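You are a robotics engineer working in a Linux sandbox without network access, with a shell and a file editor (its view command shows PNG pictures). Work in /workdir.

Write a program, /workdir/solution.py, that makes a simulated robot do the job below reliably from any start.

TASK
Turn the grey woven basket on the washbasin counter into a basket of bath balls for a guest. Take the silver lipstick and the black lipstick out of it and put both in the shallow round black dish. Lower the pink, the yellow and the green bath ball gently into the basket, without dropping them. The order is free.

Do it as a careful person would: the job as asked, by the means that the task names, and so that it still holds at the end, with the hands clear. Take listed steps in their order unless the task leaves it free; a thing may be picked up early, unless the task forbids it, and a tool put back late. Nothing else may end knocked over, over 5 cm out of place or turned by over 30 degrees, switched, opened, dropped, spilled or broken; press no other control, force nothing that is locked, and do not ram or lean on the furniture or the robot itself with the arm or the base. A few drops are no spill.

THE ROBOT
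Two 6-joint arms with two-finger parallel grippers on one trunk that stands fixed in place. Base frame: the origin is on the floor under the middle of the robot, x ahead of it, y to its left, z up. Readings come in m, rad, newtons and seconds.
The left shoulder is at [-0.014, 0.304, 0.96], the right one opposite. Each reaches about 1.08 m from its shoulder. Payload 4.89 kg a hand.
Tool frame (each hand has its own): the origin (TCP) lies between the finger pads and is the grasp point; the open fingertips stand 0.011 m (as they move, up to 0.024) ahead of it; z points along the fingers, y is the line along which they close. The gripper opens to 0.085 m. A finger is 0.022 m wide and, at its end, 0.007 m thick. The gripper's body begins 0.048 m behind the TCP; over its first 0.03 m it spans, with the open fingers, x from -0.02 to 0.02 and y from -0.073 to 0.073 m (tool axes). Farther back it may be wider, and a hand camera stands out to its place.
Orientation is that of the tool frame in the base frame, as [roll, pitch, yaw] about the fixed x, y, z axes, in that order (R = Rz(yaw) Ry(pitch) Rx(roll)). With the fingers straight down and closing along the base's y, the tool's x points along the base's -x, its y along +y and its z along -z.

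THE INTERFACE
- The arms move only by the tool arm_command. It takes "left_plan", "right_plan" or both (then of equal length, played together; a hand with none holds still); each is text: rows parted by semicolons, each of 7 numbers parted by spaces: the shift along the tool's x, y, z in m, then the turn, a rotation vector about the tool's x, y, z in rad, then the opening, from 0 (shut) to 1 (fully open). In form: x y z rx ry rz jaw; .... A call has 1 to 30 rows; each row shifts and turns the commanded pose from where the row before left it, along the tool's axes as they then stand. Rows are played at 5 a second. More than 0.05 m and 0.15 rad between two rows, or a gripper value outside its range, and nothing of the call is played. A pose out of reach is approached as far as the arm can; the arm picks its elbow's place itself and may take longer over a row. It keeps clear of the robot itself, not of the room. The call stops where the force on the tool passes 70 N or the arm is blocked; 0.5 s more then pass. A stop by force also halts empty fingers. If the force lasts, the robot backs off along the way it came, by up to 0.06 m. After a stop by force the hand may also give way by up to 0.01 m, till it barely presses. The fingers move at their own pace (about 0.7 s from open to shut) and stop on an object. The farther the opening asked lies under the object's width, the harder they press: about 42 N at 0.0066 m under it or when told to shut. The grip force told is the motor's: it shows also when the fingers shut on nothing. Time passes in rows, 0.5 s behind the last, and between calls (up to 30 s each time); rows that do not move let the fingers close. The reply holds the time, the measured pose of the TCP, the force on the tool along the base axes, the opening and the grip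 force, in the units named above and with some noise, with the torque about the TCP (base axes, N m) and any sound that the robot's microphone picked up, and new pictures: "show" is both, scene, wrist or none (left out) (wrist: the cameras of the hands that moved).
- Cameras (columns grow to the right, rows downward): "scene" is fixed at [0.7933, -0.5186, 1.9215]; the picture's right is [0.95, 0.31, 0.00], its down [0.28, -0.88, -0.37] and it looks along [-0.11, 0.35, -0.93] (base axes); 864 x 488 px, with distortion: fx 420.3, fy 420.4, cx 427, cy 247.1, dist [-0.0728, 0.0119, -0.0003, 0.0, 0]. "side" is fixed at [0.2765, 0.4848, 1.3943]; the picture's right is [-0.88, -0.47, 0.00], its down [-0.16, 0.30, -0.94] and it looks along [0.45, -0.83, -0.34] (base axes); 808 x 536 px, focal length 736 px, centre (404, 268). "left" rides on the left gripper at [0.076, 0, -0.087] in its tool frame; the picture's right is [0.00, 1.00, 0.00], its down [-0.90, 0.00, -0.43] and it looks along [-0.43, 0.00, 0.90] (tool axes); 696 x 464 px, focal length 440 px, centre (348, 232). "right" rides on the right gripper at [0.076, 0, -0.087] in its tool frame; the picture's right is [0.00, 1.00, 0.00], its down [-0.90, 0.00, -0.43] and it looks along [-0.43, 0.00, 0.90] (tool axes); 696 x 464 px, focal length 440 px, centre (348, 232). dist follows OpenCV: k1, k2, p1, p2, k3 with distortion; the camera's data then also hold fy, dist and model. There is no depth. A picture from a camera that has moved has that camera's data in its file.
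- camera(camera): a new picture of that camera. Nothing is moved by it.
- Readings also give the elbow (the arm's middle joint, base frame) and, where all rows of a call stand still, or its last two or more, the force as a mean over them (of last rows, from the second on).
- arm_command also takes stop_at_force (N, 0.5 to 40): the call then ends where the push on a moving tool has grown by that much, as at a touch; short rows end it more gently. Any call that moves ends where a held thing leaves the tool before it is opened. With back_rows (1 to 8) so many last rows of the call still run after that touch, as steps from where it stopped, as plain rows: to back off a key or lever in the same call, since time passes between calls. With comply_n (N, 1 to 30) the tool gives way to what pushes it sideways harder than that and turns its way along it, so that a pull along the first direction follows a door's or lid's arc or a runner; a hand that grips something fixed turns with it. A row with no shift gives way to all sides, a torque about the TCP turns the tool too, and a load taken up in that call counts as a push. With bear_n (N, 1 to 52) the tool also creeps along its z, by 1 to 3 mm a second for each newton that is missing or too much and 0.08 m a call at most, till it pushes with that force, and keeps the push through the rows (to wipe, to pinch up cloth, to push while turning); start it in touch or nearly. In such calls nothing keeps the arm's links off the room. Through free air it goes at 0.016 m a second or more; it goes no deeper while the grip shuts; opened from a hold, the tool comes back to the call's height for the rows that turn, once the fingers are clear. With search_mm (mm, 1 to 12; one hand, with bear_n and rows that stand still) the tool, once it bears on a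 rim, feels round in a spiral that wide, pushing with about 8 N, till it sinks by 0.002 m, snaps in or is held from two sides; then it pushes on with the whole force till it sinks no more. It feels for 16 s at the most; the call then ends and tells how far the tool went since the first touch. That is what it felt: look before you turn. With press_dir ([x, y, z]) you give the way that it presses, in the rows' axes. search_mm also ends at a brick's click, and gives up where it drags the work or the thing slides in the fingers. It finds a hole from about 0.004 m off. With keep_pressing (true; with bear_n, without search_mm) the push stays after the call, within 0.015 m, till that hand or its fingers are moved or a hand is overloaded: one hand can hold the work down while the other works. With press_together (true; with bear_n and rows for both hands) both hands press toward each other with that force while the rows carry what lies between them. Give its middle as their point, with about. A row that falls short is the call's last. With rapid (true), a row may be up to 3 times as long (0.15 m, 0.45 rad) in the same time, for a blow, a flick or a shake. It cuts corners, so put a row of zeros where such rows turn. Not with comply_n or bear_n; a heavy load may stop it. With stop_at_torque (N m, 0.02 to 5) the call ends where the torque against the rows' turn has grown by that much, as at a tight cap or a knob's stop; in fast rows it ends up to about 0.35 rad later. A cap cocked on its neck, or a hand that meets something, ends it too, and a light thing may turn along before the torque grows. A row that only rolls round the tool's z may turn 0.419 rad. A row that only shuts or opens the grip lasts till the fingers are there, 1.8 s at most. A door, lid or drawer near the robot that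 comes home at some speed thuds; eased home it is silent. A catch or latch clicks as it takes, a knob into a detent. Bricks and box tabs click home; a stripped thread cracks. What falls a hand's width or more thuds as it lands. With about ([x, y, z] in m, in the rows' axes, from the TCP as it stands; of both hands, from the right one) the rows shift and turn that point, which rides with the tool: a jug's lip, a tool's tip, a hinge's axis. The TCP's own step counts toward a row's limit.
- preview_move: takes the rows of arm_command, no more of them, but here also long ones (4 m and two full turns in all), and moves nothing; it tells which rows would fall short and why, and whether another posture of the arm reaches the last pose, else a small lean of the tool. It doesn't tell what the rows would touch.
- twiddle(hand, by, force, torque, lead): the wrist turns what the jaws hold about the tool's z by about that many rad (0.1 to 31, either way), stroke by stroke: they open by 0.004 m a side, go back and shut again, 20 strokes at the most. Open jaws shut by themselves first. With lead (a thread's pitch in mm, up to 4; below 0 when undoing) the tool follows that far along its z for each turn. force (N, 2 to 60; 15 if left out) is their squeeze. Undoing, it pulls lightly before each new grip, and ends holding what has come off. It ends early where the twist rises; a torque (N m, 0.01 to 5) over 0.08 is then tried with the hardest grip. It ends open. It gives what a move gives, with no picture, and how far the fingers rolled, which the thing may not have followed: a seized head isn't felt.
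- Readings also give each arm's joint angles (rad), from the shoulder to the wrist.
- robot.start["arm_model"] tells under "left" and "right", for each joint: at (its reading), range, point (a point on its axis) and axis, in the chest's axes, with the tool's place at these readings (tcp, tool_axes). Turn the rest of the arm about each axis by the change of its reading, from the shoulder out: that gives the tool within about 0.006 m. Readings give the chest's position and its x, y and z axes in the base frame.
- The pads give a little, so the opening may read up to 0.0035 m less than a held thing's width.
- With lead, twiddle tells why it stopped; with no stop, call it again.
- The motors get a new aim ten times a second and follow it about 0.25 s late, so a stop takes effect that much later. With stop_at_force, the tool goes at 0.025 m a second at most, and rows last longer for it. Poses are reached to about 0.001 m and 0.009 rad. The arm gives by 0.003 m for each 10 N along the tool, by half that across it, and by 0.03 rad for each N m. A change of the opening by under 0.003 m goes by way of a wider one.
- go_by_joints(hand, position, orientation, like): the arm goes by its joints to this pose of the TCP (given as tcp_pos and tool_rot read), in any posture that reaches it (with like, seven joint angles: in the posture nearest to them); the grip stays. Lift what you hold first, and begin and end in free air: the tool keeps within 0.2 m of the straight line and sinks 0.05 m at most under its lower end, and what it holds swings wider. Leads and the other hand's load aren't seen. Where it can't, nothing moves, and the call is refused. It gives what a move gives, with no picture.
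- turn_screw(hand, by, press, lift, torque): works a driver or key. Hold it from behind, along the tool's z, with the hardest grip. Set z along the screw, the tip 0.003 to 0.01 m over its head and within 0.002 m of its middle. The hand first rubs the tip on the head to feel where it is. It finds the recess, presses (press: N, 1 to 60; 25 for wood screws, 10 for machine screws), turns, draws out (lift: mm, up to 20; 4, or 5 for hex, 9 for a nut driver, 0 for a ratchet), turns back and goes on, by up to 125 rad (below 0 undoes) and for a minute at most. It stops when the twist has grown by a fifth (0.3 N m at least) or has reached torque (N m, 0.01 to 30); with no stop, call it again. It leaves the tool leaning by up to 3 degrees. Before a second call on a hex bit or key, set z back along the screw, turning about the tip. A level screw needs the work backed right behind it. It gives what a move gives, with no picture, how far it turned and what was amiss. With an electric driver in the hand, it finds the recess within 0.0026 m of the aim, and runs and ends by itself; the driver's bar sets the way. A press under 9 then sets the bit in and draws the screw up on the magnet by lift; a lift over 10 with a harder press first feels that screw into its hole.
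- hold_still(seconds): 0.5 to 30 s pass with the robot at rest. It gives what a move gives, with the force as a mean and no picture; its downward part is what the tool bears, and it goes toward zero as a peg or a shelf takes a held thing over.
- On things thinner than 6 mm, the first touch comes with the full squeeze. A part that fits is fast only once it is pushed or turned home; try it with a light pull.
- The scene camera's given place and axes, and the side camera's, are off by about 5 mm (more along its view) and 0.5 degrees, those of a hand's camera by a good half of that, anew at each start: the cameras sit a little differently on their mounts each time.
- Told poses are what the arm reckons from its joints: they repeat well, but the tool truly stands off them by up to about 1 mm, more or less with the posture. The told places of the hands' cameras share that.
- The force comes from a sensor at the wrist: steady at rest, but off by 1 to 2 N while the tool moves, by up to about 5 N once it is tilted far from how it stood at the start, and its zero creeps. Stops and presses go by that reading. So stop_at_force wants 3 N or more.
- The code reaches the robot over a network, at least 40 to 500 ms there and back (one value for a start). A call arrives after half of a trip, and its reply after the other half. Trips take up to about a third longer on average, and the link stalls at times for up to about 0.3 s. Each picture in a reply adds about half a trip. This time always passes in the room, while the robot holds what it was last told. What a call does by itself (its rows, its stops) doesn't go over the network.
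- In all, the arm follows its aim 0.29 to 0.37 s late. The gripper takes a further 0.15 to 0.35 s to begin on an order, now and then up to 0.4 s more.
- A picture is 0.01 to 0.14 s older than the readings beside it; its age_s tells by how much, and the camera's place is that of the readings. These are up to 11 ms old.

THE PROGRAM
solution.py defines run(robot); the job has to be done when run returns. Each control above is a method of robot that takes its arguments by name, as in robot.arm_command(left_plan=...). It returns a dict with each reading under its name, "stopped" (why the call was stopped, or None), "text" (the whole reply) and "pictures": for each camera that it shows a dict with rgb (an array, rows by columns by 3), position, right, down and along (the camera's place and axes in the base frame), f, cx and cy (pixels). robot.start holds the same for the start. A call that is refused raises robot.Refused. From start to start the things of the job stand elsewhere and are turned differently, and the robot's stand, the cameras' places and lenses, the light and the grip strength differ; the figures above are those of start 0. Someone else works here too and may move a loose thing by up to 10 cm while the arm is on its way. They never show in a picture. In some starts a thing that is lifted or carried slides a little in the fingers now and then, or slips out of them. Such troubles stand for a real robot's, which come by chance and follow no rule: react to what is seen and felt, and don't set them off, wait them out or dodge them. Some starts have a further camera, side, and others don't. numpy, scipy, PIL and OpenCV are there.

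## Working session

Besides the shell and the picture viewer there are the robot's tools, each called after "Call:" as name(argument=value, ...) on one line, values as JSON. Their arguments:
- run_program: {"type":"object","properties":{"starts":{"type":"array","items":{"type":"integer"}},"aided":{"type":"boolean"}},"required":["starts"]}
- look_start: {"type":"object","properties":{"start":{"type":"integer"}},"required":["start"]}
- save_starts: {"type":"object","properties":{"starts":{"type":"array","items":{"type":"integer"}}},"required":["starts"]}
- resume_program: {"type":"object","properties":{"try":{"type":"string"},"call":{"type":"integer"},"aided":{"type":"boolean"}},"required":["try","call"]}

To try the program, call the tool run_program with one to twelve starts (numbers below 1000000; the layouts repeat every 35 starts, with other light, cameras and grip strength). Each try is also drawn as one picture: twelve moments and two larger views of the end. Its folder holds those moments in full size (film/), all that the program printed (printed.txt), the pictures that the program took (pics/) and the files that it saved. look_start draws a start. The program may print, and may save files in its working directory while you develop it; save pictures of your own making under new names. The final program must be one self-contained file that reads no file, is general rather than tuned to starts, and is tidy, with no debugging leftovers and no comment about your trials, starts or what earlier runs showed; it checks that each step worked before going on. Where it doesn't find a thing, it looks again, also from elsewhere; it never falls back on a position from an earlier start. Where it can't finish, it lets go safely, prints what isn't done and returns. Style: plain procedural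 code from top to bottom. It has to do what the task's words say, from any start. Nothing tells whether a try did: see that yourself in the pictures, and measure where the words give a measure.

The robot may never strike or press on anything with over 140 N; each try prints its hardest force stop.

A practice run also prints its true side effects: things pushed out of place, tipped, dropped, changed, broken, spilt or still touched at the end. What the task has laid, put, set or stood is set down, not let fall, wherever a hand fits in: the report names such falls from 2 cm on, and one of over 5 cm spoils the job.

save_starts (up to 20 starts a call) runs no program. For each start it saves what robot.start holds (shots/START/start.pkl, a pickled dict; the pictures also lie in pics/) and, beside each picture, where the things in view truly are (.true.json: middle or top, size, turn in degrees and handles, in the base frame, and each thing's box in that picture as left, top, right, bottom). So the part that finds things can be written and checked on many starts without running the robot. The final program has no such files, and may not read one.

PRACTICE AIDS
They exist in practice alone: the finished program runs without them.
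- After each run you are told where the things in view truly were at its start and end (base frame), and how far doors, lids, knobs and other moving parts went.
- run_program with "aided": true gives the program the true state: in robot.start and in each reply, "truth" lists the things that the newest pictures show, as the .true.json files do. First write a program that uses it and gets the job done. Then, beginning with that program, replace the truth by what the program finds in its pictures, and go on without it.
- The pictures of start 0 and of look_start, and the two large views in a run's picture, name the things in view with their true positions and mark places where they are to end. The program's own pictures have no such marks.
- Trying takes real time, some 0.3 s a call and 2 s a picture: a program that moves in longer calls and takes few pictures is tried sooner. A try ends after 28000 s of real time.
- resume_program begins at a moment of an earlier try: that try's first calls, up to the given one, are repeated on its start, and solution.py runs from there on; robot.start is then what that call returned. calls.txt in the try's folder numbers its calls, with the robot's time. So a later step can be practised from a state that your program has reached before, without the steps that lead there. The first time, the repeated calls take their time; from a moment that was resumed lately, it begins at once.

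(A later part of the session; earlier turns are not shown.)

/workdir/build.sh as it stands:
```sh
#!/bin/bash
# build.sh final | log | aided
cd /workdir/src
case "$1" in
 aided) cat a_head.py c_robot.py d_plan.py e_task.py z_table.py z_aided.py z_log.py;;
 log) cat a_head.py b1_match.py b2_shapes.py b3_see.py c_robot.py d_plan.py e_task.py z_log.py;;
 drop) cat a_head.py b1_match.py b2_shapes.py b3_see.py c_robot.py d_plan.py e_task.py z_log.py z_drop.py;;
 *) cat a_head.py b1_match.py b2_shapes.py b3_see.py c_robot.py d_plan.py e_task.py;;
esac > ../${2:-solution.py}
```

```bash
cd /workdir; ./build.sh final; md5sum solution.py; cat src/c_robot.py
```

```text
a289ea0f1d707f8a01885f1bb7a3f4be  solution.py


# ---------------------------------------------------------------- the robot's shape and reach

def finger_joint(width):
    """Sideways place and height behind the TCP of the joint that carries a finger."""
    side = width / 2 + 0.0075
    return side, 0.0775 - np.sqrt(0.0575 ** 2 - (side - 0.0132) ** 2)


def tip_ahead(width):
    return 0.0445 - finger_joint(width)[1]


@lru_cache(maxsize=None)
def finger_points(width):
    """Points along the outer edges of both fingers and their links, in the tool frame."""
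    side, joint = finger_joint(width)
    swing = np.arcsin(0.037 / 0.0575) - np.arcsin((side - 0.0132) / 0.0575)
    crank = (0.0371 + 0.0315 * np.cos(swing) + 0.0038 * np.sin(swing),
             0.0835 - 0.0315 * np.sin(swing) + 0.0038 * np.cos(swing))
    pad, tip = width / 2, -tip_ahead(width)
    outer = [(0.011, pad, tip), (0.011, pad + 0.0065, tip), (0.011, pad + 0.0125, tip + 0.006),
             (0.011, pad + 0.0125, tip + 0.037), (0.0135, pad + 0.0145, tip + 0.039),
             (0.0135, side + 0.021, joint + 0.001), (0.0135, side + 0.0242, joint + 0.0055), (0.0135, *crank)]
    inner = [(0.0195, side + 0.0055, joint - 0.004), (0.0195, 0.019, 0.074)]
    back = [(0.0, y, h) for _, y, h in outer[1:4]]
    points = []
    for line, spacing in ((outer, 0.0035), (back, 0.006), (inner, 0.012)):
        for a, b in zip(line, line[1:]):
            count = int(np.linalg.norm(np.subtract(a, b)) / spacing) + 1
            points.extend(np.linspace(a, b, count, endpoint=False))
        points.append(line[-1])
    return np.unique(np.concatenate([np.array(points) * (sx, sy, -1) for sx in (1, -1) for sy in (1, -1)]), axis=0)


def hand_spheres(width):
    """The whole hand as rows of x, y, z and radius in the tool frame."""
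    fingers = finger_points(round(width, 4))
    body = [(0, y, -h, r) for y, h, r in ((0, 0.066, 0.02), (0.022, 0.08, 0.023), (-0.022, 0.08, 0.023))]
    body += [(0, 0, -h, 0.041) for h in (0.115, 0.14, 0.165)]
    body += [(-0.042, y, -h, 0.019) for y in (-0.008, 0.008) for h in (0.092, 0.112)]
    body += [(0.08, 0, -0.1, 0.024), (0.05, 0, -0.115, 0.012)]
    return np.vstack([np.c_[fingers, np.zeros(len(fingers))], body])


def read_arm(start, hand):
    """Link lengths from the arm's model. The left arm is handled as the mirror image of a right one."""
    model = start["arm_model"][hand]
    point, axis = np.array(model["point"]), np.array(model["axis"])
    mirror = np.array([1.0, 1.0 if hand == "right" else -1.0, 1.0])
    offsets = (point - point[0]) @ axis[1] * mirror[1]
    return SimpleNamespace(
        mirror=mirror, base=(point[0] + start["chest position"]) * mirror,
        upper_offset=offsets[1], fore_offset=offsets[3], wrist_offset=offsets[5],
        upper=np.linalg.norm(np.cross(point[3] - point[1], axis[1])), fore=np.linalg.norm(point[4] - point[3]),
        wrist=abs((point[6] - point[5]) @ axis[5]), tool=abs((model["tcp"] - point[5]) @ axis[6]),
        limits=np.array(model["range"])[[0, 1, 3, 4, 5, 6]])


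def resting_spheres(start, hand):
    """An arm as it stands at the start, as rows of x, y, z and radius."""
    model, (place, turn) = start["arm_model"][hand], measured_pose(start, hand)
    point, axis = np.array(model["point"]) + start["chest position"], np.array(model["axis"][1])
    chain = [point[1], point[3] + (point[1] - point[3]) @ axis * axis, *point[3:], place - 0.1 * turn[:, 2]]
    links = [np.c_[np.linspace(a, b, count), np.full(count, radius)] for a, b, (radius, count)
             in zip(chain, chain[1:], [(0.064, 5), (0.064, 2), (0.044, 7), (0.042, 3), (0.042, 3), (0.042, 2)])]
    return np.vstack(links + [np.r_[place - 0.05 * turn[:, 2], 0.11]]).astype(np.float32)


def starts_as_modelled(start, hand, arm):
    """Whether an arm starts with its shoulder and elbow as posture has them; only such an arm is worked with."""
    joints = posture(arm, *(part[None] for part in measured_pose(start, hand)))[0][0]
    return np.allclose(np.abs(joints[:3]), np.abs(start[hand + "_joint angles"])[[0, 1, 3]], atol=0.1)


def wrist_axes(arm, places, pointing):
    """For mirrored tool places and directions: wrist centre, arm heading, arm plane's normal, wrist link."""
    centre = places - arm.tool * pointing
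    away = centre - arm.base
    heading = np.arctan2(away[:, 1], away[:, 0]) - np.arcsin(np.minimum(arm.wrist_offset / apart(centre, arm.base), 1))
    normal = np.stack([-np.sin(heading), np.cos(heading), 0 * heading], -1)
    return centre, heading, normal, unit(np.cross(pointing, normal))


def posture(arm, places, turns):
    """Joint angles, whether they are usable, and the arm as spheres, for many tool poses."""
    pointing, across = turns[:, :, 2] * arm.mirror, turns[:, :, 0] * arm.mirror
    centre, heading, normal, link = wrist_axes(arm, places * arm.mirror, pointing)
    ahead = np.cross(normal, UP)
    wrist = centre - arm.wrist * link
    out, up = np.sum((wrist - arm.base) * ahead, -1), wrist[:, 2] - arm.base[2]
    bend = np.arccos(np.clip((out ** 2 + up ** 2 - arm.upper ** 2 - arm.fore ** 2) / (2 * arm.upper * arm.fore), -1, 1))
    lift = np.arctan2(out, up) - np.arctan2(arm.fore * np.sin(bend), arm.upper + arm.fore * np.cos(bend))
    dip = np.arctan2(-link[:, 2], np.sum(link * ahead, -1))
    swing = np.arccos(np.clip(np.sum(pointing * normal, -1), -1, 1))
    roll = np.arctan2(np.sum(across * np.cross(link, pointing), -1), -np.sum(across * link, -1))
    joints = np.stack([heading, lift, bend, lift + bend - dip, swing, roll], -1)
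    usable = np.all((joints > arm.limits[:, 0] + 0.12) & (joints < arm.limits[:, 1] - 0.12), -1)
    usable &= (bend > 0.25) & (np.sin(swing) > 0.4)
    upper = arm.upper * (np.sin(lift)[:, None] * ahead + np.cos(lift)[:, None] * UP)
    shoulder, elbow = arm.base + arm.upper_offset * normal, arm.base + upper + arm.fore_offset * normal
    fore_end = wrist + (arm.fore_offset - arm.wrist_offset) * normal
    links = [(shoulder, shoulder + upper, 0.064, 6), (shoulder + upper, elbow, 0.064, 3),
             (elbow, fore_end, 0.044, 10), (fore_end - 0.02 * normal, wrist, 0.042, 5),
             (wrist - 0.02 * link, centre, 0.042, 4), (centre - 0.02 * pointing, centre + 0.05 * pointing, 0.042, 3)]
    spheres = np.concatenate([np.linspace(a, b, count, axis=1) for a, b, _, count in links], 1) * arm.mirror
    radii = np.concatenate([[radius] * count for _, _, radius, count in links])
    return joints, usable, spheres, radii


def rolled(arm, places, pointing, roll):
    """Tool orientations from the fingers' direction and the angle of the last joint."""
    mirrored = pointing * arm.mirror
    link = wrist_axes(arm, places * arm.mirror, mirrored)[3]
    across = (np.sin(roll)[:, None] * np.cross(link, mirrored) - np.cos(roll)[:, None] * link) * arm.mirror
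    return np.stack([across, np.cross(pointing, across), pointing], -1)


def hand_turns(angles):
    """Fingers-down orientations for rows of heading of the tool's x, lean about its x and lean about its y."""
    return Rotation.from_euler("ZXY", np.asarray(angles) + (0, np.pi, 0)).as_matrix()


def placed(places, turns, points):
    """Tool frame points in the base frame for many poses."""
    return (places[:, None] + points @ turns.transpose(0, 2, 1)).astype(np.float32)


# ---------------------------------------------------------------- clearances

def box_gap(points, low, high):
    return np.linalg.norm(np.maximum(np.maximum(low - points, points - high), 0), axis=-1)


def upright_gap(sideways, above):
    """Distance to an upright body, from the distances to its outline and over its top."""
    return np.hypot(np.maximum(sideways, 0), np.maximum(above, 0)) + np.minimum(np.maximum(sideways, above), 0)


def rod_gap(points, a, b):
    along = np.clip((points - a) @ (b - a) / np.sum((b - a) ** 2), 0, 1)
    return np.linalg.norm(points - a - along[..., None] * (b - a), axis=-1)


def room_gap(job, points):
    local = np.concatenate([to_local(job.counter, points), points[..., 2:] - COUNTER_Z], -1)
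    return np.min([box_gap(local, low, high) for low, high in KEEP_OUT], 0) - job.doubt


def basin_gap(job, points):
    scaled = (to_local(job.counter, points) - BASIN_MIDDLE) / BASIN_RADII
    return (np.linalg.norm(scaled, axis=-1) - 1) * min(BASIN_RADII)


def thing_gap(job, points, skip):
    """Distance to the counter top and to what stands on it, apart from the thing to skip."""
    height = points[..., 2] - COUNTER_Z
    gaps = [upright_gap(-COUNTER_SIZE[0] - to_local(job.counter, points)[..., 0], height),
            upright_gap(basin_gap(job, points), height - BASIN_RIM)]
    if job.basket is not None and skip is not job.basket:
        beyond = np.max(np.abs(to_local(job.basket, points)) - BASKET_INNER - BASKET_WALL / 2, -1)
        gaps += [upright_gap(np.abs(beyond) - BASKET_WALL / 2, height - BASKET_HEIGHT),
                 upright_gap(beyond, points[..., 2] - FLOOR_Z)]
    if job.dish is not None:
        gaps.append(upright_gap(np.abs(apart(points, job.dish) - DISH_RADIUS) - 0.003, height - DISH_HEIGHT))
        gaps += [upright_gap(apart(points, post) - POST_RADIUS - 0.004, height - POST_HEIGHT - 0.005)
                 for post in job.posts]
    gaps += [np.linalg.norm(points - ball, axis=-1) - BALL_RADIUS for ball in job.balls.values()
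             if ball is not skip and not (skip is job.basket and in_basket(job, ball))]
    for stick in job.sticks:
        if stick is not skip:
            inset = unit(stick[1] - stick[0]) * 0.007
            gaps.append(rod_gap(points, stick[0] + inset, stick[1] - inset) - STICK_RADIUS - 0.001)
    return np.min(gaps, 0)


def clearance(job, hand, places, turns, width, skip=None, load=()):
    """For many poses: slack toward the room and the other arm (below 0 where unusable), and gap to the things."""
    slack, gap = np.full(len(places), -1.0), np.full(len(places), -1.0)
    _, usable, spheres, radii = posture(job.arms[hand], places, turns)
    body = np.vstack([hand_spheres(width), *load])
    own = hand_spheres(width)
    coarse = own[(own[:, 3] > 0) | (np.arange(len(own)) % 3 == 0)]
    other = job.resting[hand]
    for rows in np.array_split(np.flatnonzero(usable), usable.sum() // 500 + 1):
        arm = spheres[rows].astype(np.float32)
        between = cdist(arm.reshape(-1, 3), other[:, :3]) - other[:, 3]
        between = between.min(1, initial=1).reshape(arm.shape[:2]) - radii
        slack[rows] = np.minimum(np.min(room_gap(job, arm) - radii, 1) - ARM_MARGIN, between.min(1) - 0.04)
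        rows, arm = rows[slack[rows] > -0.02], arm[slack[rows] > -0.02]
        room = room_gap(job, placed(places[rows], turns[rows], coarse[:, :3])) - coarse[:, 3]
        slack[rows] = np.minimum(slack[rows], room.min(1) - ROOM_MARGIN)
        slack[rows] = np.minimum(slack[rows], np.min(thing_gap(job, arm[:, 9:], skip) - radii[9:], 1) - ARM_MARGIN)
        rows = rows[slack[rows] > -0.02]
        gap[rows] = np.min(thing_gap(job, placed(places[rows], turns[rows], body[:, :3]), skip) - body[:, 3], 1)
    return slack, gap


def strain(job, hand, places, turns, slack):
    """Cost of poses for being near the room or the end of reach, far from the present pose, or like a failed one."""
    arm = job.arms[hand]
    joints = posture(arm, places, turns)[0]
    now = posture(arm, *(part[None] for part in job.aim[hand]))[0][0]
    cost = 40 * np.maximum(0.02 - slack, 0) + 1.5 * np.maximum(0.6 - joints[:, 2], 0)
    cost += 0.08 * np.abs(joints[:, 5] - now[5]) + 0.5 * (hand != job.hand)
    cost += 0.4 * (np.einsum("nij,ij->n", turns, job.aim[hand][1]) < 2.997)
    for place, turn in job.failed_poses:
        cost += (apart(places, place) < 0.012) & (np.einsum("nij,ij->n", turns, turn) > 2.85)
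    return np.where(slack >= 0, cost, np.inf)


def rate(job, hand, places, turns, width, hover, wanted, skip=None, load=()):
    """Cost of working at poses that are reached straight down from the hover height; wanted is a roomy gap."""
    cost = np.full(len(places), np.inf)
    slack, gap = clearance(job, hand, places, turns, width, skip, load)
    rows = np.flatnonzero((slack >= 0) & (gap > -0.0005))
    above = clearance(job, hand, at_height(places[rows], hover), turns[rows], width, skip, load)[0]
    cost[rows] = strain(job, hand, places[rows], turns[rows], np.minimum(slack[rows], above))
    return cost + 4 * np.maximum(1 - gap / wanted, 0) ** 2


# ---------------------------------------------------------------- moving

def measured_pose(reading, hand):
    turn = Rotation.from_euler("xyz", reading[hand + "_tool_rot"]).as_matrix()
    return np.array(reading[hand + "_tcp_pos"], float), turn


def straight(arm, a, b, step, turn_step):
    """Poses along the straight way from pose a to pose b, with the last joint turning evenly."""
    rolls = posture(arm, np.array([a[0], b[0]]), np.array([a[1], b[1]]))[0][:, 5]
    fine = np.linspace(0, 1, 9)
    for _ in range(2):
        places = a[0] + fine[:, None] * (b[0] - a[0])
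        pointing = unit(a[1][:, 2] + fine[:, None] * (b[1][:, 2] - a[1][:, 2]))
        turns = rolled(arm, places, pointing, rolls[0] + fine * (rolls[1] - rolls[0]))
        sweep = Rotation.from_matrix(turns[:-1].transpose(0, 2, 1) @ turns[1:]).magnitude().max() * (len(fine) - 1)
        fine = np.linspace(0, 1, int(max(np.linalg.norm(b[0] - a[0]) / step, sweep / turn_step)) + 2)
    return places, turns


def command(job, hand, rows, **options):
    jaw = np.clip(job.width[hand] / FULL_OPENING, 0, 1)
    plan = "; ".join(" ".join("%.5f" % value for value in (*row, jaw)) for row in rows)
    try:
        job.reading = job.robot.arm_command(**{hand + "_plan": plan}, **options)
    except job.robot.Refused as refusal:
        raise Setback("a move was refused: %s" % refusal)
    return job.reading["stopped"]


def move(job, place, turn=None, step=0.04, touch=None):
    """Move the working hand straight to a pose. With touch (N), stop at contact; tells if it stopped.

    Rows count from the commanded pose, which is not told: it is tracked, and drawn toward the readings.
    """
    hand = job.hand
    start = job.aim[hand]
    goal = job.goal = (place, start[1] if turn is None else turn)
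    places, turns = straight(job.arms[hand], start, goal, step, 0.12)
    back = turns[:-1].transpose(0, 2, 1)
    shifts = np.einsum("nij,nj->ni", back, np.diff(places, axis=0))
    rows = np.c_[shifts, Rotation.from_matrix(back @ turns[1:]).as_rotvec()]
    options = {"stop_at_force": touch} if touch else {}
    for first in range(0, len(rows), 30):
        stopped = command(job, hand, rows[first:first + 30], **options)
        reached = measured_pose(job.reading, hand)
        if stopped or np.linalg.norm(reached[0] - places[min(first + 30, len(rows))]) > 0.006:
            job.aim[hand] = reached
            if not touch:
                raise Setback("a move ended early: %s" % (stopped or "the hand fell short"))
            return True
    job.aim[hand] = ((goal[0] + reached[0]) / 2, Rotation.from_matrix([goal[1], reached[1]]).mean().as_matrix())
    return False


def set_opening(job, width):
    """Open or shut the working hand and return the width that it then reads."""
    job.width[job.hand] = width
    command(job, job.hand, [[0] * 6] * 2)
    return job.reading[job.hand + "_opening"]


def travel(job, place, turn):
    """Take the working hand to a pose in free air, by way of other poses where the straight way isn't clear."""
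    hand, arm = job.hand, job.arms[job.hand]
    width = job.reading[hand + "_opening"] if job.load else job.width[hand]
    load = job.load.spheres if job.load else ()
    ends = np.array([job.aim[hand][0], place]), np.array([job.aim[hand][1], turn])
    rolls = posture(arm, *ends)[0][:, 5]
    random = np.random.default_rng(0)
    share = np.r_[[0, 1] * 3, random.random(150)]
    shift = np.vstack([np.outer([0.02, 0.02, 0.05, 0.05, 0.1, 0.1], UP), random.normal((0, 0, 0.05), 0.08, (150, 3))])
    places = ends[0][0] + share[:, None] * (ends[0][1] - ends[0][0]) + shift
    pointing = ends[1][0, :, 2] + share[:, None] * (ends[1][1, :, 2] - ends[1][0, :, 2])
    pointing[6:] += random.normal(0, 0.15, (150, 3))
    share[6:] = np.clip(share[6:] + random.normal(0, 0.4, 150), 0, 1)
    turns = rolled(arm, places, unit(pointing), rolls[0] + share * (rolls[1] - rolls[0]))
    places, turns = np.vstack([ends[0], places]), np.vstack([ends[1], turns])
    slack, gap = clearance(job, hand, places, turns, width, load=load)
    keep = np.r_[0, 1, 2 + np.flatnonzero((slack[2:] > 0) & (gap[2:] > PATH_MARGIN))[:50]]
    places, turns, slack, gap = places[keep], turns[keep], slack[keep], gap[keep]
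    rolls = posture(arm, places, turns)[0][:, 5]
    length = np.linalg.norm(places[:, None] - places, axis=-1) + 0.03 * np.abs(rolls[:, None] - rolls) + 0.03
    clear = set()
    for _ in range(300):
        total, before = dijkstra(length, indices=0, return_predecessors=True)
        if not np.isfinite(total[1]):
            break
        route = [1]
        while route[0] != 0:
            route.insert(0, before[route[0]])
        for a, b in zip(route, route[1:]):
            if (a, b) not in clear:
                way = straight(arm, (places[a], turns[a]), (places[b], turns[b]), 0.01, 0.1)
                way_slack, way_gap = clearance(job, hand, *way, width, load=load)
                if (way_slack.min() < min(0, slack[a], slack[b]) - 0.002
                        or way_gap.min() < min(PATH_MARGIN, gap[a], gap[b]) - 0.001):
                    length[a, b] = length[b, a] = 0
                    break
                clear.add((a, b))
        else:
            for node in route[1:]:
                move(job, places[node], turns[node], step=0.03 if job.load else 0.04)
            return
    raise Setback("no clear way for the %s hand" % hand)


def take_over(job, hand):
    """Make this the working hand; the other one first goes back to where it began."""
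    if hand != job.hand:
        travel(job, *job.home[job.hand])
        job.hand = hand
```

```bash
cd /workdir; cat src/d_plan.py
```

```text
# ---------------------------------------------------------------- choosing grasps and places

def choice(hand, places, turns, cost, **more):
    best = int(np.argmin(cost))
    return SimpleNamespace(hand=hand, place=places[best], turn=turns[best], cost=cost[best], entry=np.zeros(3), **more)


def cheapest(choices, what):
    best = min(choices, key=lambda option: option.cost, default=None)
    if best is None or not np.isfinite(best.cost):
        raise Setback("no clear pose to " + what)
    return best


def headings(count):
    return np.arange(count) * 2 * np.pi / count


def stick_load(stick, place, turn):
    """A lipstick as it lies in a hand that grips it at this pose."""
    ends = (stick - place) @ turn
    inset = unit(ends[1] - ends[0]) * STICK_RADIUS
    spheres = np.c_[np.linspace(ends[0] + inset, ends[1] - inset, 6), np.full(6, STICK_RADIUS)]
    return SimpleNamespace(colour=None, source=stick, ends=ends, spheres=spheres, up=UP @ turn,
                           width=2 * STICK_RADIUS, carry=STICK_HOVER)


def ball_load(colour, ball, up):
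    spheres = np.r_[held_centre(), BALL_RADIUS][None]
    return SimpleNamespace(colour=colour, source=ball, spheres=spheres, up=up, width=2 * BALL_RADIUS, carry=BALL_HOVER)


def best_grasp(job, hand, thing, places, turns, cost, openings, carry, wanted):
    """The cheapest of many grasps of a thing, with the wider of two openings where there is room for it."""
    narrow = cost + rate(job, hand, places, turns, openings[1], carry, wanted, skip=thing) + 0.4
    wide, rows = np.full(len(cost), np.inf), np.argsort(narrow)[:40]
    wide[rows] = cost[rows] + rate(job, hand, places[rows], turns[rows], openings[0], carry, wanted, skip=thing)
    opening = openings[0] if wide.min() < narrow.min() else openings[1]
    return choice(hand, places, turns, np.minimum(wide, narrow), hover=EMPTY_HOVER, opening=opening)


def stick_grasp(job, hand, stick, lean):
    """The best grasp of a lipstick with a given lean about the line along which the fingers close."""
    axis = unit(stick[1] - stick[0])
    if stands(stick):
        heading, side_lean, behind, aside = combinations(headings(48), [0], [0.011, 0.008], [0, -0.004, 0.004]).T
        grip = stick[1] - behind[:, None] * axis
        cost = 150 * (0.011 - behind) + 100 * np.abs(aside)
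    else:
        heading, side_lean, along, aside = combinations(
            np.arctan2(axis[1], axis[0]) + headings(2), np.arange(-4, 5) * 0.1, np.arange(-3, 4) * 0.008, [0]).T
        behind = 0.007 - 0.011 * abs(np.sin(lean)) - 0.018 * np.abs(side_lean)
        grip = stick.mean(0) + along[:, None] * axis
        cost = 60 * np.abs(along) + 4 * np.abs(side_lean) + np.where(behind > -0.0025, 0, np.inf)
    turns = hand_turns(np.c_[heading, side_lean, np.full(len(heading), lean)])
    places = grip - aside[:, None] * turns[:, :, 0] - (tip_ahead(2 * STICK_RADIUS) - behind)[:, None] * turns[:, :, 2]
    grasp = best_grasp(job, hand, stick, places, turns, cost + 2 * abs(lean), STICK_OPENINGS, STICK_HOVER, 0.005)
    grasp.load = stick_load(stick, grasp.place, grasp.turn)
    return grasp


def crowding(distance, least):
    """The cost of two lipsticks being this near to each other."""
    return np.where(distance < least, np.inf, 40 * np.maximum(0.04 - distance, 0))


def set_down_pose(job, hand, load, up, spots, floor, spot_cost=0.0, leave_room=False):
    """The best pose at which to set a held thing down on one of the spots; up, in tool axes, is to point upward.

    With leave_room, a spot counts as better if another one, far enough from it, stays within reach.
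    """
    spot_cost = np.full(len(spots), spot_cost)
    for post in job.posts:
        spot_cost = spot_cost + 15 * np.maximum(0.06 - apart(spots, post), 0)
    for stick in job.sticks:
        if stick is not load.source:
            spot_cost = spot_cost + crowding(apart(spots, stick.mean(0)), STICK_SPACING if up is load.up else 0)
    heading, spot = combinations(headings(36), np.arange(len(spots))).T
    spot = spot.astype(int)
    turns = (Rotation.from_euler("z", heading[:, None]) * Rotation.align_vectors([UP], [up])[0]).as_matrix()
    lowest = np.min(load.spheres[:, :3] @ up - load.spheres[:, 3])
    places = at_height(spots[spot] - (turns @ load.spheres[:, :3].mean(0))[:, :2], floor - lowest)
    opening = load.width + 0.009
    cost = rate(job, hand, places + 0.004 * UP, turns, opening, load.carry, 0.008, load.source, load.spheres)
    cost += spot_cost[spot]
    if leave_room:
        easiest = np.minimum(cost.reshape(-1, len(spots)).min(0), 9)
        second = np.min(easiest + crowding(cdist(spots, spots), STICK_SPACING + 0.004), 1)
        cost += np.minimum((second - easiest.min()) / 2, 3)[spot]
    cost -= 0.3 * (apart(places, job.aim[hand][0]) < 0.006)
    return choice(hand, places, turns, cost, hover=load.carry, opening=opening)


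def plan_stick_place(job, hand, load):
    """In the dish if this grip allows it, else in the middle of the basket, where another grip can be taken."""
    if not stands(load.source):
        axis = unit(load.ends[1] - load.ends[0])
        ups = unit(combinations([-0.45, 0, 0.45], [-0.3, 0, 0.3], [-1]))
        poses = [set_down_pose(job, hand, load, up, job.dish + 0.012 * ring(8), DISH_FLOOR_Z, 3 * abs(up @ axis))
                 for up in ups if abs(up @ axis) < 0.5]
        return min(poses, key=lambda pose: pose.cost)
    spots = job.dish + np.vstack([0.021 * ring(12), 0.029 * ring(18)])
    first = not any(in_dish(job, stick.mean(0)) for stick in job.sticks)
    near_rim = 100 * (apart(spots, job.dish) - 0.021)
    poses = [set_down_pose(job, hand, load, load.up, spots, DISH_FLOOR_Z, near_rim, leave_room=first)]
    stuck = load is job.load and len(job.failed_poses) > 1
    if poses[0].cost > 4 + first and (stuck or apart(load.source.mean(0), job.basket) > 0.022):
        spots = to_base(job.basket, combinations([-0.016, 0, 0.016], [-0.006, 0, 0.006]))
        poses.append(set_down_pose(job, hand, load, load.up, spots, FLOOR_Z, 5 + 30 * apart(spots, job.basket)))
    return min(poses, key=lambda pose: pose.cost)


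def stick_plans(job, sticks):
    """The more promising grasps of these lipsticks, each with the cost of setting it down added."""
    leans = np.radians([0, -10, 10, -18, 18, -26, 26, -32, 32, -38, 38, -44, 44, -50, 50])
    grasps = [stick_grasp(job, hand, stick, lean) for stick in sticks for hand in job.arms for lean in leans]
    complete = []
    for grasp in sorted(grasps, key=lambda option: option.cost):
        if grasp.cost < min([np.inf] + [option.cost - 0.4 for option in complete]):
            grasp.cost += plan_stick_place(job, grasp.hand, grasp.load).cost
            complete.append(grasp)
    return complete


def plan_stick(job):
    """The grasp of a lipstick that is easiest both to make and to take to the dish."""
    return cheapest(stick_plans(job, sticks_to_move(job)), "take a lipstick")


@lru_cache(maxsize=None)
def release_turns():
    """Hand orientations, in the basket's axes, among which a ball's release is chosen."""
    return hand_turns(combinations(headings(60), np.radians([-30, -24, -18, -12, -6, 0, 6, 12, 18, 24, 30]),
                                   np.radians([-36, -24, -12, 0, 12, 24, 36])))


def in_steps(lifts):
    return np.clip(np.ceil(lifts / LIFT_STEP), 0, 255).astype(np.uint8)


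@lru_cache(maxsize=None)
def wall_lifts():
    """How far over the floor a held ball must stay for the fingers to open, by orientation and spot."""
    points = placed(-release_turns() @ held_centre(), release_turns(), finger_points(RELEASE_OPENING))
    over_rim = in_steps(RIM_Z + 0.001 - FLOOR_Z - BALL_MIDDLE - points[:, :, 2:])
    walls = []
    for axis, spots in enumerate(SPOTS):
        outside = np.abs(points[:, :, axis, None] + spots.astype(np.float32)) > BASKET_INNER[axis] - 0.001
        fits = np.abs(spots) + BALL_RADIUS < BASKET_INNER[axis] - 0.001
        walls.append(np.where(fits, np.max(outside * over_rim, 1), 255))
    return np.maximum(walls[0][:, :, None], walls[1][:, None, :])


@lru_cache(maxsize=None)
def neighbour_lifts():
    """The lift that another ball forces, by orientation and by the offset between the two spots."""
    turns, fingers = release_turns(), finger_points(RELEASE_OPENING)
    x, y = (np.r_[spots + spots[0], spots[1:] + spots[-1]].astype(np.float32) for spots in SPOTS)
    lifts = np.tile(np.sqrt(np.maximum(0.0505 ** 2 - x[:, None] ** 2 - y ** 2, 0)), (len(turns), 1, 1))
    tips = fingers[(fingers[:, 2] > 0.012) | (np.abs(fingers[:, 2] - 0.002) < 0.002)]
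    for point in placed(-turns @ held_centre(), turns, tips).transpose(1, 2, 0)[..., None, None]:
        square = (0.026 ** 2 - (point[0] + x[:, None]) ** 2) - (point[1] + y) ** 2
        np.maximum(lifts, (square > 0) * (np.sqrt(np.abs(square)) - point[2]), out=lifts)
    return in_steps(lifts)


def held_centre():
    return (tip_ahead(2 * BALL_RADIUS) - BALL_GRIP) * UP


def next_to(lifts, beside, spot):
    """The lifts once a further ball lies at a spot."""
    _, columns, rows = lifts.shape
    i, j = (int(np.argmin(np.abs(spots + value))) for spots, value in zip(SPOTS, spot))
    return np.maximum(lifts, beside[:, i:i + columns, j:j + rows])


def lift_cost(lifts):
    return (lifts * np.float32(LIFT_STEP / 0.006)) ** 2


def release_options(job, hand):
    """The hand orientations that can be used at the basket where it stands, with their lifts.

    Those that leave the ball high up are taken only where there are few others.
    """
    lowest = wall_lifts().min((1, 2)) * LIFT_STEP
    turns, kept = Rotation.from_euler("z", job.basket[2]).as_matrix() @ release_turns(), []
    for rows in (np.flatnonzero(lowest < 0.022), np.flatnonzero((lowest >= 0.022) & (lowest < 0.036))):
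        if not kept or 0 < len(kept[0]) < 100:
            some = SimpleNamespace(hand=hand, turns=turns[rows], lifts=wall_lifts()[rows])
            kept.append(rows[np.isfinite(rate_releases(job, some, lift_cost(some.lifts) + off_middle())[2])])
    rows = np.concatenate(kept) if len(kept[0]) else [np.argmax(lowest)]
    return SimpleNamespace(hand=hand, turns=turns[rows], lifts=wall_lifts()[rows], beside=neighbour_lifts()[rows],
                           low_ones=len(kept[0]))


def off_middle():
    return (30 * np.hypot(SPOTS[0][:, None], SPOTS[1])).astype(np.float32)


def rate_releases(job, options, spot_cost, most=None):
    """For each orientation, or the most promising, at its cheapest spot: the tool's place, the lift, the cost."""
    rows = np.arange(len(spot_cost))
    i, j = np.unravel_index(spot_cost.reshape(len(rows), -1).argmin(1), spot_cost.shape[1:])
    lift, cost = options.lifts[rows, i, j] * LIFT_STEP, np.full(len(rows), np.inf)
    balls = at_height(to_base(job.basket, np.c_[SPOTS[0][i], SPOTS[1][j]]), FLOOR_Z + BALL_MIDDLE + lift)
    places = balls - options.turns @ held_centre()
    rows = np.argsort(spot_cost[rows, i, j])[:most]
    cost[rows] = spot_cost[rows, i[rows], j[rows]] + rate(
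        job, options.hand, places[rows], options.turns[rows], RELEASE_OPENING, BALL_HOVER, 0.003, skip=job.basket)
    return places, lift, cost


def can_push(spots, corner, other):
    """Whether a ball at a spot has a free way to a corner past another ball, and room for the fingers behind it."""
    way = corner - spots
    along = np.clip(np.sum((other - spots) * way, -1) / np.sum(way ** 2, -1), 0, 1)
    fingers = spots - (BALL_RADIUS + 0.011) * unit(way)
    free = (apart(spots + along[..., None] * way, other) > 0.047) & (apart(fingers, other) > 0.04)
    return free & np.all(np.abs(fingers) < BASKET_INNER - 0.016, -1)


def spot_costs(options, taken):
    """Lifts and costs for the next ball, given the spots taken; the second ball leaves room for the third."""
    lifts = options.lifts
    for spot in taken:
        lifts = next_to(lifts, options.beside, spot)
    cost = lift_cost(lifts) + off_middle() * (len(taken) == 0)
    if len(taken) == 1:
        lowest = lifts.min(0)
        after = np.full(lowest.shape, lift_cost(255))
        for corner in CORNER_SPOTS:
            pushable = can_push(combinations(*SPOTS), corner, taken[0]).reshape(after.shape)
            after[pushable] = np.minimum(after[pushable], lift_cost(next_to(lifts, options.beside, corner).min()) + 4)
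        useful = np.argsort(lifts.min((1, 2)))[:600]
        some, beside = lifts[useful], options.beside[useful]
        for i, j in zip(*np.unravel_index(np.argsort(lowest, axis=None)[:200], lowest.shape)):
            after[i, j] = min(after[i, j], lift_cost(next_to(some, beside, (SPOTS[0][i], SPOTS[1][j])).min()))
        cost += after
    return lifts, cost


def spots_taken(job, without=None):
    return [to_local(job.basket, ball) for ball in job.balls.values() if in_basket(job, ball) and ball is not without]


def basket_place(job, hand, up=-UP):
    """The best pose at which to let go of a ball; up, in tool axes, is the way that its top faces."""
    options = release_options(job, hand)
    options.lifts, cost = spot_costs(options, spots_taken(job))
    cost += 2 * np.arccos(options.turns[:, 2] @ up * 0.9999)[:, None, None]
    places, lift, cost = rate_releases(job, options, cost, 150)
    pose = choice(hand, places, options.turns, cost, hover=BALL_HOVER, opening=RELEASE_OPENING)
    pose.lift = lift[np.argmin(cost)]
    ball, roomy = pose.place + pose.turn @ held_centre(), BASKET_INNER - BALL_RADIUS - 0.007
    pose.entry = at_height(to_base(job.basket, np.clip(to_local(job.basket, ball), -roomy, roomy)) - ball[:2], 0)
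    return pose


def ball_grasp(job, hand, ball, up=None):
    """The best grasp of a bath ball, with the way up near the given one in tool axes; leans far only if it must."""
    for count, step, most in ((24, 12, 36), (48, 6, 60)):
        side_leans, leans = np.arange(-24, 25, min(step, 8)), np.arange(-most, most + 1, step)
        turns = hand_turns(combinations(headings(count), np.radians(side_leans), np.radians(leans)))
        tipping = 2 * np.arccos(turns[:, 2] @ (-UP if up is None else up) * 0.9999)
        places = ball - turns @ held_centre()
        grasp = best_grasp(job, hand, ball, places, turns, tipping, BALL_OPENINGS, BALL_HOVER, 0.008)
        if np.isfinite(grasp.cost):
            break
    return grasp


def plan_ball(job):
    """The grasp of a bath ball that is easiest, leaning much as the hand will have to lean in the basket."""
    grasps = []
    for hand in sorted(job.arms, key=lambda name: name != job.hand):
        if any(grasp.cost < 5 for grasp in grasps):
            break
        release = basket_place(job, hand)
        for colour in balls_to_move(job) if np.isfinite(release.cost) else ():
            grasp = ball_grasp(job, hand, job.balls[colour], release.turn[2])
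            grasp.cost += (apart(grasp.place, job.aim[hand][0]) > 0.04) + 100 * max(release.lift - 0.012, 0)
            grasp.load = ball_load(colour, job.balls[colour], grasp.turn[2])
            grasps.append(grasp)
    return cheapest(grasps, "take a bath ball")


def push_pose(job, hand, ball, goal, cramped):
    """The best way to slide a ball in the basket to a goal with a side or the back of the shut fingers."""
    way, leans = unit(goal - ball), np.radians(np.arange(-42, 43, 6) if cramped else np.arange(-32, 33, 8))
    askews, heights = (np.arange(-2, 3) * 0.3, [0.005, 0.011]) if cramped else ([0, -0.3, 0.3], [-0.002, 0.005])
    quarter, askew, side_lean, lean, high = combinations(range(4), askews, leans, leans, heights).T
    facing = Rotation.from_euler("z", quarter[:, None] * np.pi / 2).as_matrix()
    turns = hand_turns(np.c_[np.arctan2(way[1], way[0]) + askew, side_lean, lean]) @ facing
    contact = facing[:, 0] * (BALL_RADIUS + np.array([0.011, 0.011, 0])) + np.outer(tip_ahead(0) + high, UP)
    places = ball - np.einsum("nij,nj->ni", turns, contact) - 0.003 * way
    shift = goal - ball + 0.003 * way
    cost = 2 * np.abs(lean) + np.abs(side_lean) + 2 * np.abs(askew) + 150 * np.maximum(high, 0) + 0.5 * (quarter % 2)
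    for share in (0, 1):
        rows = np.isfinite(cost)
        cost[rows] += rate(job, hand, places[rows] + share * shift, turns[rows], 0.0, EMPTY_HOVER, 0.004, skip=ball)
    return choice(hand, places, turns, cost, ball=ball, shift=shift, hover=EMPTY_HOVER, opening=0.0)


def plan_push(job):
    """A push of a ball into a corner that lets the next balls be lowered further, or None if none is worth it."""
    if not spots_taken(job):
        return None
    options = max((release_options(job, hand) for hand in job.arms), key=lambda option: option.low_ones)
    present = spot_costs(options, spots_taken(job))[1].min()
    goals = []
    for ball in job.balls.values():
        spot, others = to_local(job.basket, ball), spots_taken(job, ball)
        for corner in CORNER_SPOTS if in_basket(job, ball) else ():
            if apart(corner, spot) > 0.004 and all(can_push(spot, corner, other) for other in others):
                forecast = spot_costs(options, others + [corner])[1].min()
                if forecast < present - 2.5:
                    goals.append((ball, at_height(to_base(job.basket, corner), ball[2]), forecast))
    best = None
    for cramped in (False, True):
        for ball, goal, forecast in sorted(goals, key=lambda each: each[2]):
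            for hand in job.arms if forecast + 5 * cramped < (best.cost - 3 if best else np.inf) else ():
                push = push_pose(job, hand, ball, goal, cramped)
                push.cost += forecast
                if push.cost < (best.cost if best else present + 5):
                    best = push
    return best


def with_basket_shifted(job, shift):
    """What the counter would be like with the basket shifted, leaving out what is in it."""
    balls = {colour: job.balls[colour] for colour in balls_to_move(job)}
    sticks = [stick for stick in job.sticks if not in_basket(job, stick.mean(0))]
    return SimpleNamespace(**{**vars(job), "basket": job.basket + shift, "balls": balls, "sticks": sticks})


def freedom(job, shift):
    """The logarithm of the number of ways in which a hand could let a ball go low in the shifted basket."""
    count = max(release_options(with_basket_shifted(job, shift), hand).low_ones for hand in job.arms)
    return np.log(np.clip(count, 1, ROOMY))


def can_slide(job, shift, leeway=0.0):
    """Whether the basket's way is free, and it then leaves room to take the balls."""
    after = with_basket_shifted(job, shift)
    frames = np.linspace(job.basket, after.basket, 6)
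    walls = at_height(moved_by(frames, rim_outline(BASKET_WALL, 12))[:, :, 0], COUNTER_Z + 0.015)
    gaps = [thing_gap(after, walls, after.basket), room_gap(job, walls),
            to_local(job.counter, walls)[..., 0] + COUNTER_SIZE[0] - 0.03]
    gaps = np.min(gaps + [apart(walls, ball) - BALL_RADIUS - 0.01 for ball in after.balls.values()], 0)
    return np.all(gaps[1:] + leeway > np.minimum(gaps[0] - 0.001, 0.003))


def within_reach(job):
    """How many of the things that are still to be moved, and are outside the basket, can be grasped."""
    balls = [any(np.isfinite(ball_grasp(job, hand, job.balls[colour]).cost) for hand in job.arms)
             for colour in balls_to_move(job)]
    sticks = [any(np.isfinite(grasp.cost) for grasp in stick_plans(job, [stick]))
              for stick in sticks_to_move(job) if not in_basket(job, stick.mean(0))]
    return sum(balls + sticks)


def rim_grasp(job, shift, leeway=0.0):
    """The best grasp of the basket's wall with which to shift it, or None if that shift cannot be made."""
    if not can_slide(job, shift, leeway):
        return None
    quarter, flip, along, lean = combinations(range(4), [0, 2], [-0.03, 0, 0.03], np.radians(range(-40, 41, 10))).T
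    facing = job.basket[2] + quarter * np.pi / 2
    turns = hand_turns(np.c_[facing + (flip + 1) * np.pi / 2, 0 * lean, lean])
    grips = to_base((*job.basket[:2], facing), np.c_[BASKET_INNER[quarter.astype(int) % 2] + BASKET_WALL / 2, along])
    places = at_height(grips, RIM_Z - 0.014) - tip_ahead(BASKET_WALL) * turns[:, :, 2]
    cost = 2 * np.abs(lean) + 20 * np.abs(along)
    grasps = []
    for hand in job.arms:
        total = cost + rate(job, hand, places, turns, RIM_OPENING, EMPTY_HOVER, 0.005)
        for part in (shift / 2, shift):
            total += rate(with_basket_shifted(job, part), hand, places + part, turns, RIM_OPENING, EMPTY_HOVER, 0.005)
        grasps.append(choice(hand, places, turns, total, hover=EMPTY_HOVER, opening=RIM_OPENING))
    return min((grasp for grasp in grasps if np.isfinite(grasp.cost)), key=lambda grasp: grasp.cost, default=None)


def out_of_place(job, basket):
    """How far a frame of the basket is from where it first stood."""
    return 0.0 if job.basket_home is None else apart(basket, job.basket_home)


def plan_shift(job):
    """A shift of the basket out of a cramped or far place, or None if none is needed or worth it."""
    best, most = None, freedom(job, np.zeros(3)) + 0.1
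    shifts = combinations(np.arange(-6, 7) * 0.012, np.arange(-6, 7) * 0.012, [0])
    for shift in sorted(shifts, key=np.linalg.norm):
        effort = 6 * np.linalg.norm(shift) + 0.1 * (out_of_place(job, job.basket + shift) > SMALL_SHIFT - 0.01)
        if np.log(ROOMY) - effort > most and can_slide(job, shift):
            merit = freedom(job, shift) - effort
            if (merit > most and rim_grasp(job, shift)
                    and within_reach(with_basket_shifted(job, shift)) >= within_reach(job)):
                best, most = shift, merit
    return best


def plan_clearing(job):
    """A shift of the basket that frees a thing which is hemmed in by it, or None."""
    now = within_reach(job)
    outside = len(balls_to_move(job)) + sum(not in_basket(job, stick.mean(0)) for stick in sticks_to_move(job))
    if now == outside:
        return None
    for shift in at_height([size * way for size in (0.025, 0.04, 0.06) for way in ring(16)], 0):
        if rim_grasp(job, shift) and within_reach(with_basket_shifted(job, shift)) > now:
            return shift
    return None


def basket_displaced(job):
    return job.basket is not None and out_of_place(job, job.basket) > SMALL_SHIFT


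def plan_return(job):
    """The shift that takes a displaced basket nearest to where it first stood, or None."""
    if not basket_displaced(job) or job.slides >= 8:
        return None
    offsets = combinations(np.arange(-15, 16) * 0.01, np.arange(-15, 16) * 0.01, [0])
    offsets = offsets[np.linalg.norm(offsets, axis=-1) < out_of_place(job, job.basket) - 0.01]
    shifts = (at_height(job.basket_home - job.basket, 0) + offset for offset in sorted(offsets, key=np.linalg.norm))
    return next((shift for shift in shifts if rim_grasp(job, shift)), None)
```

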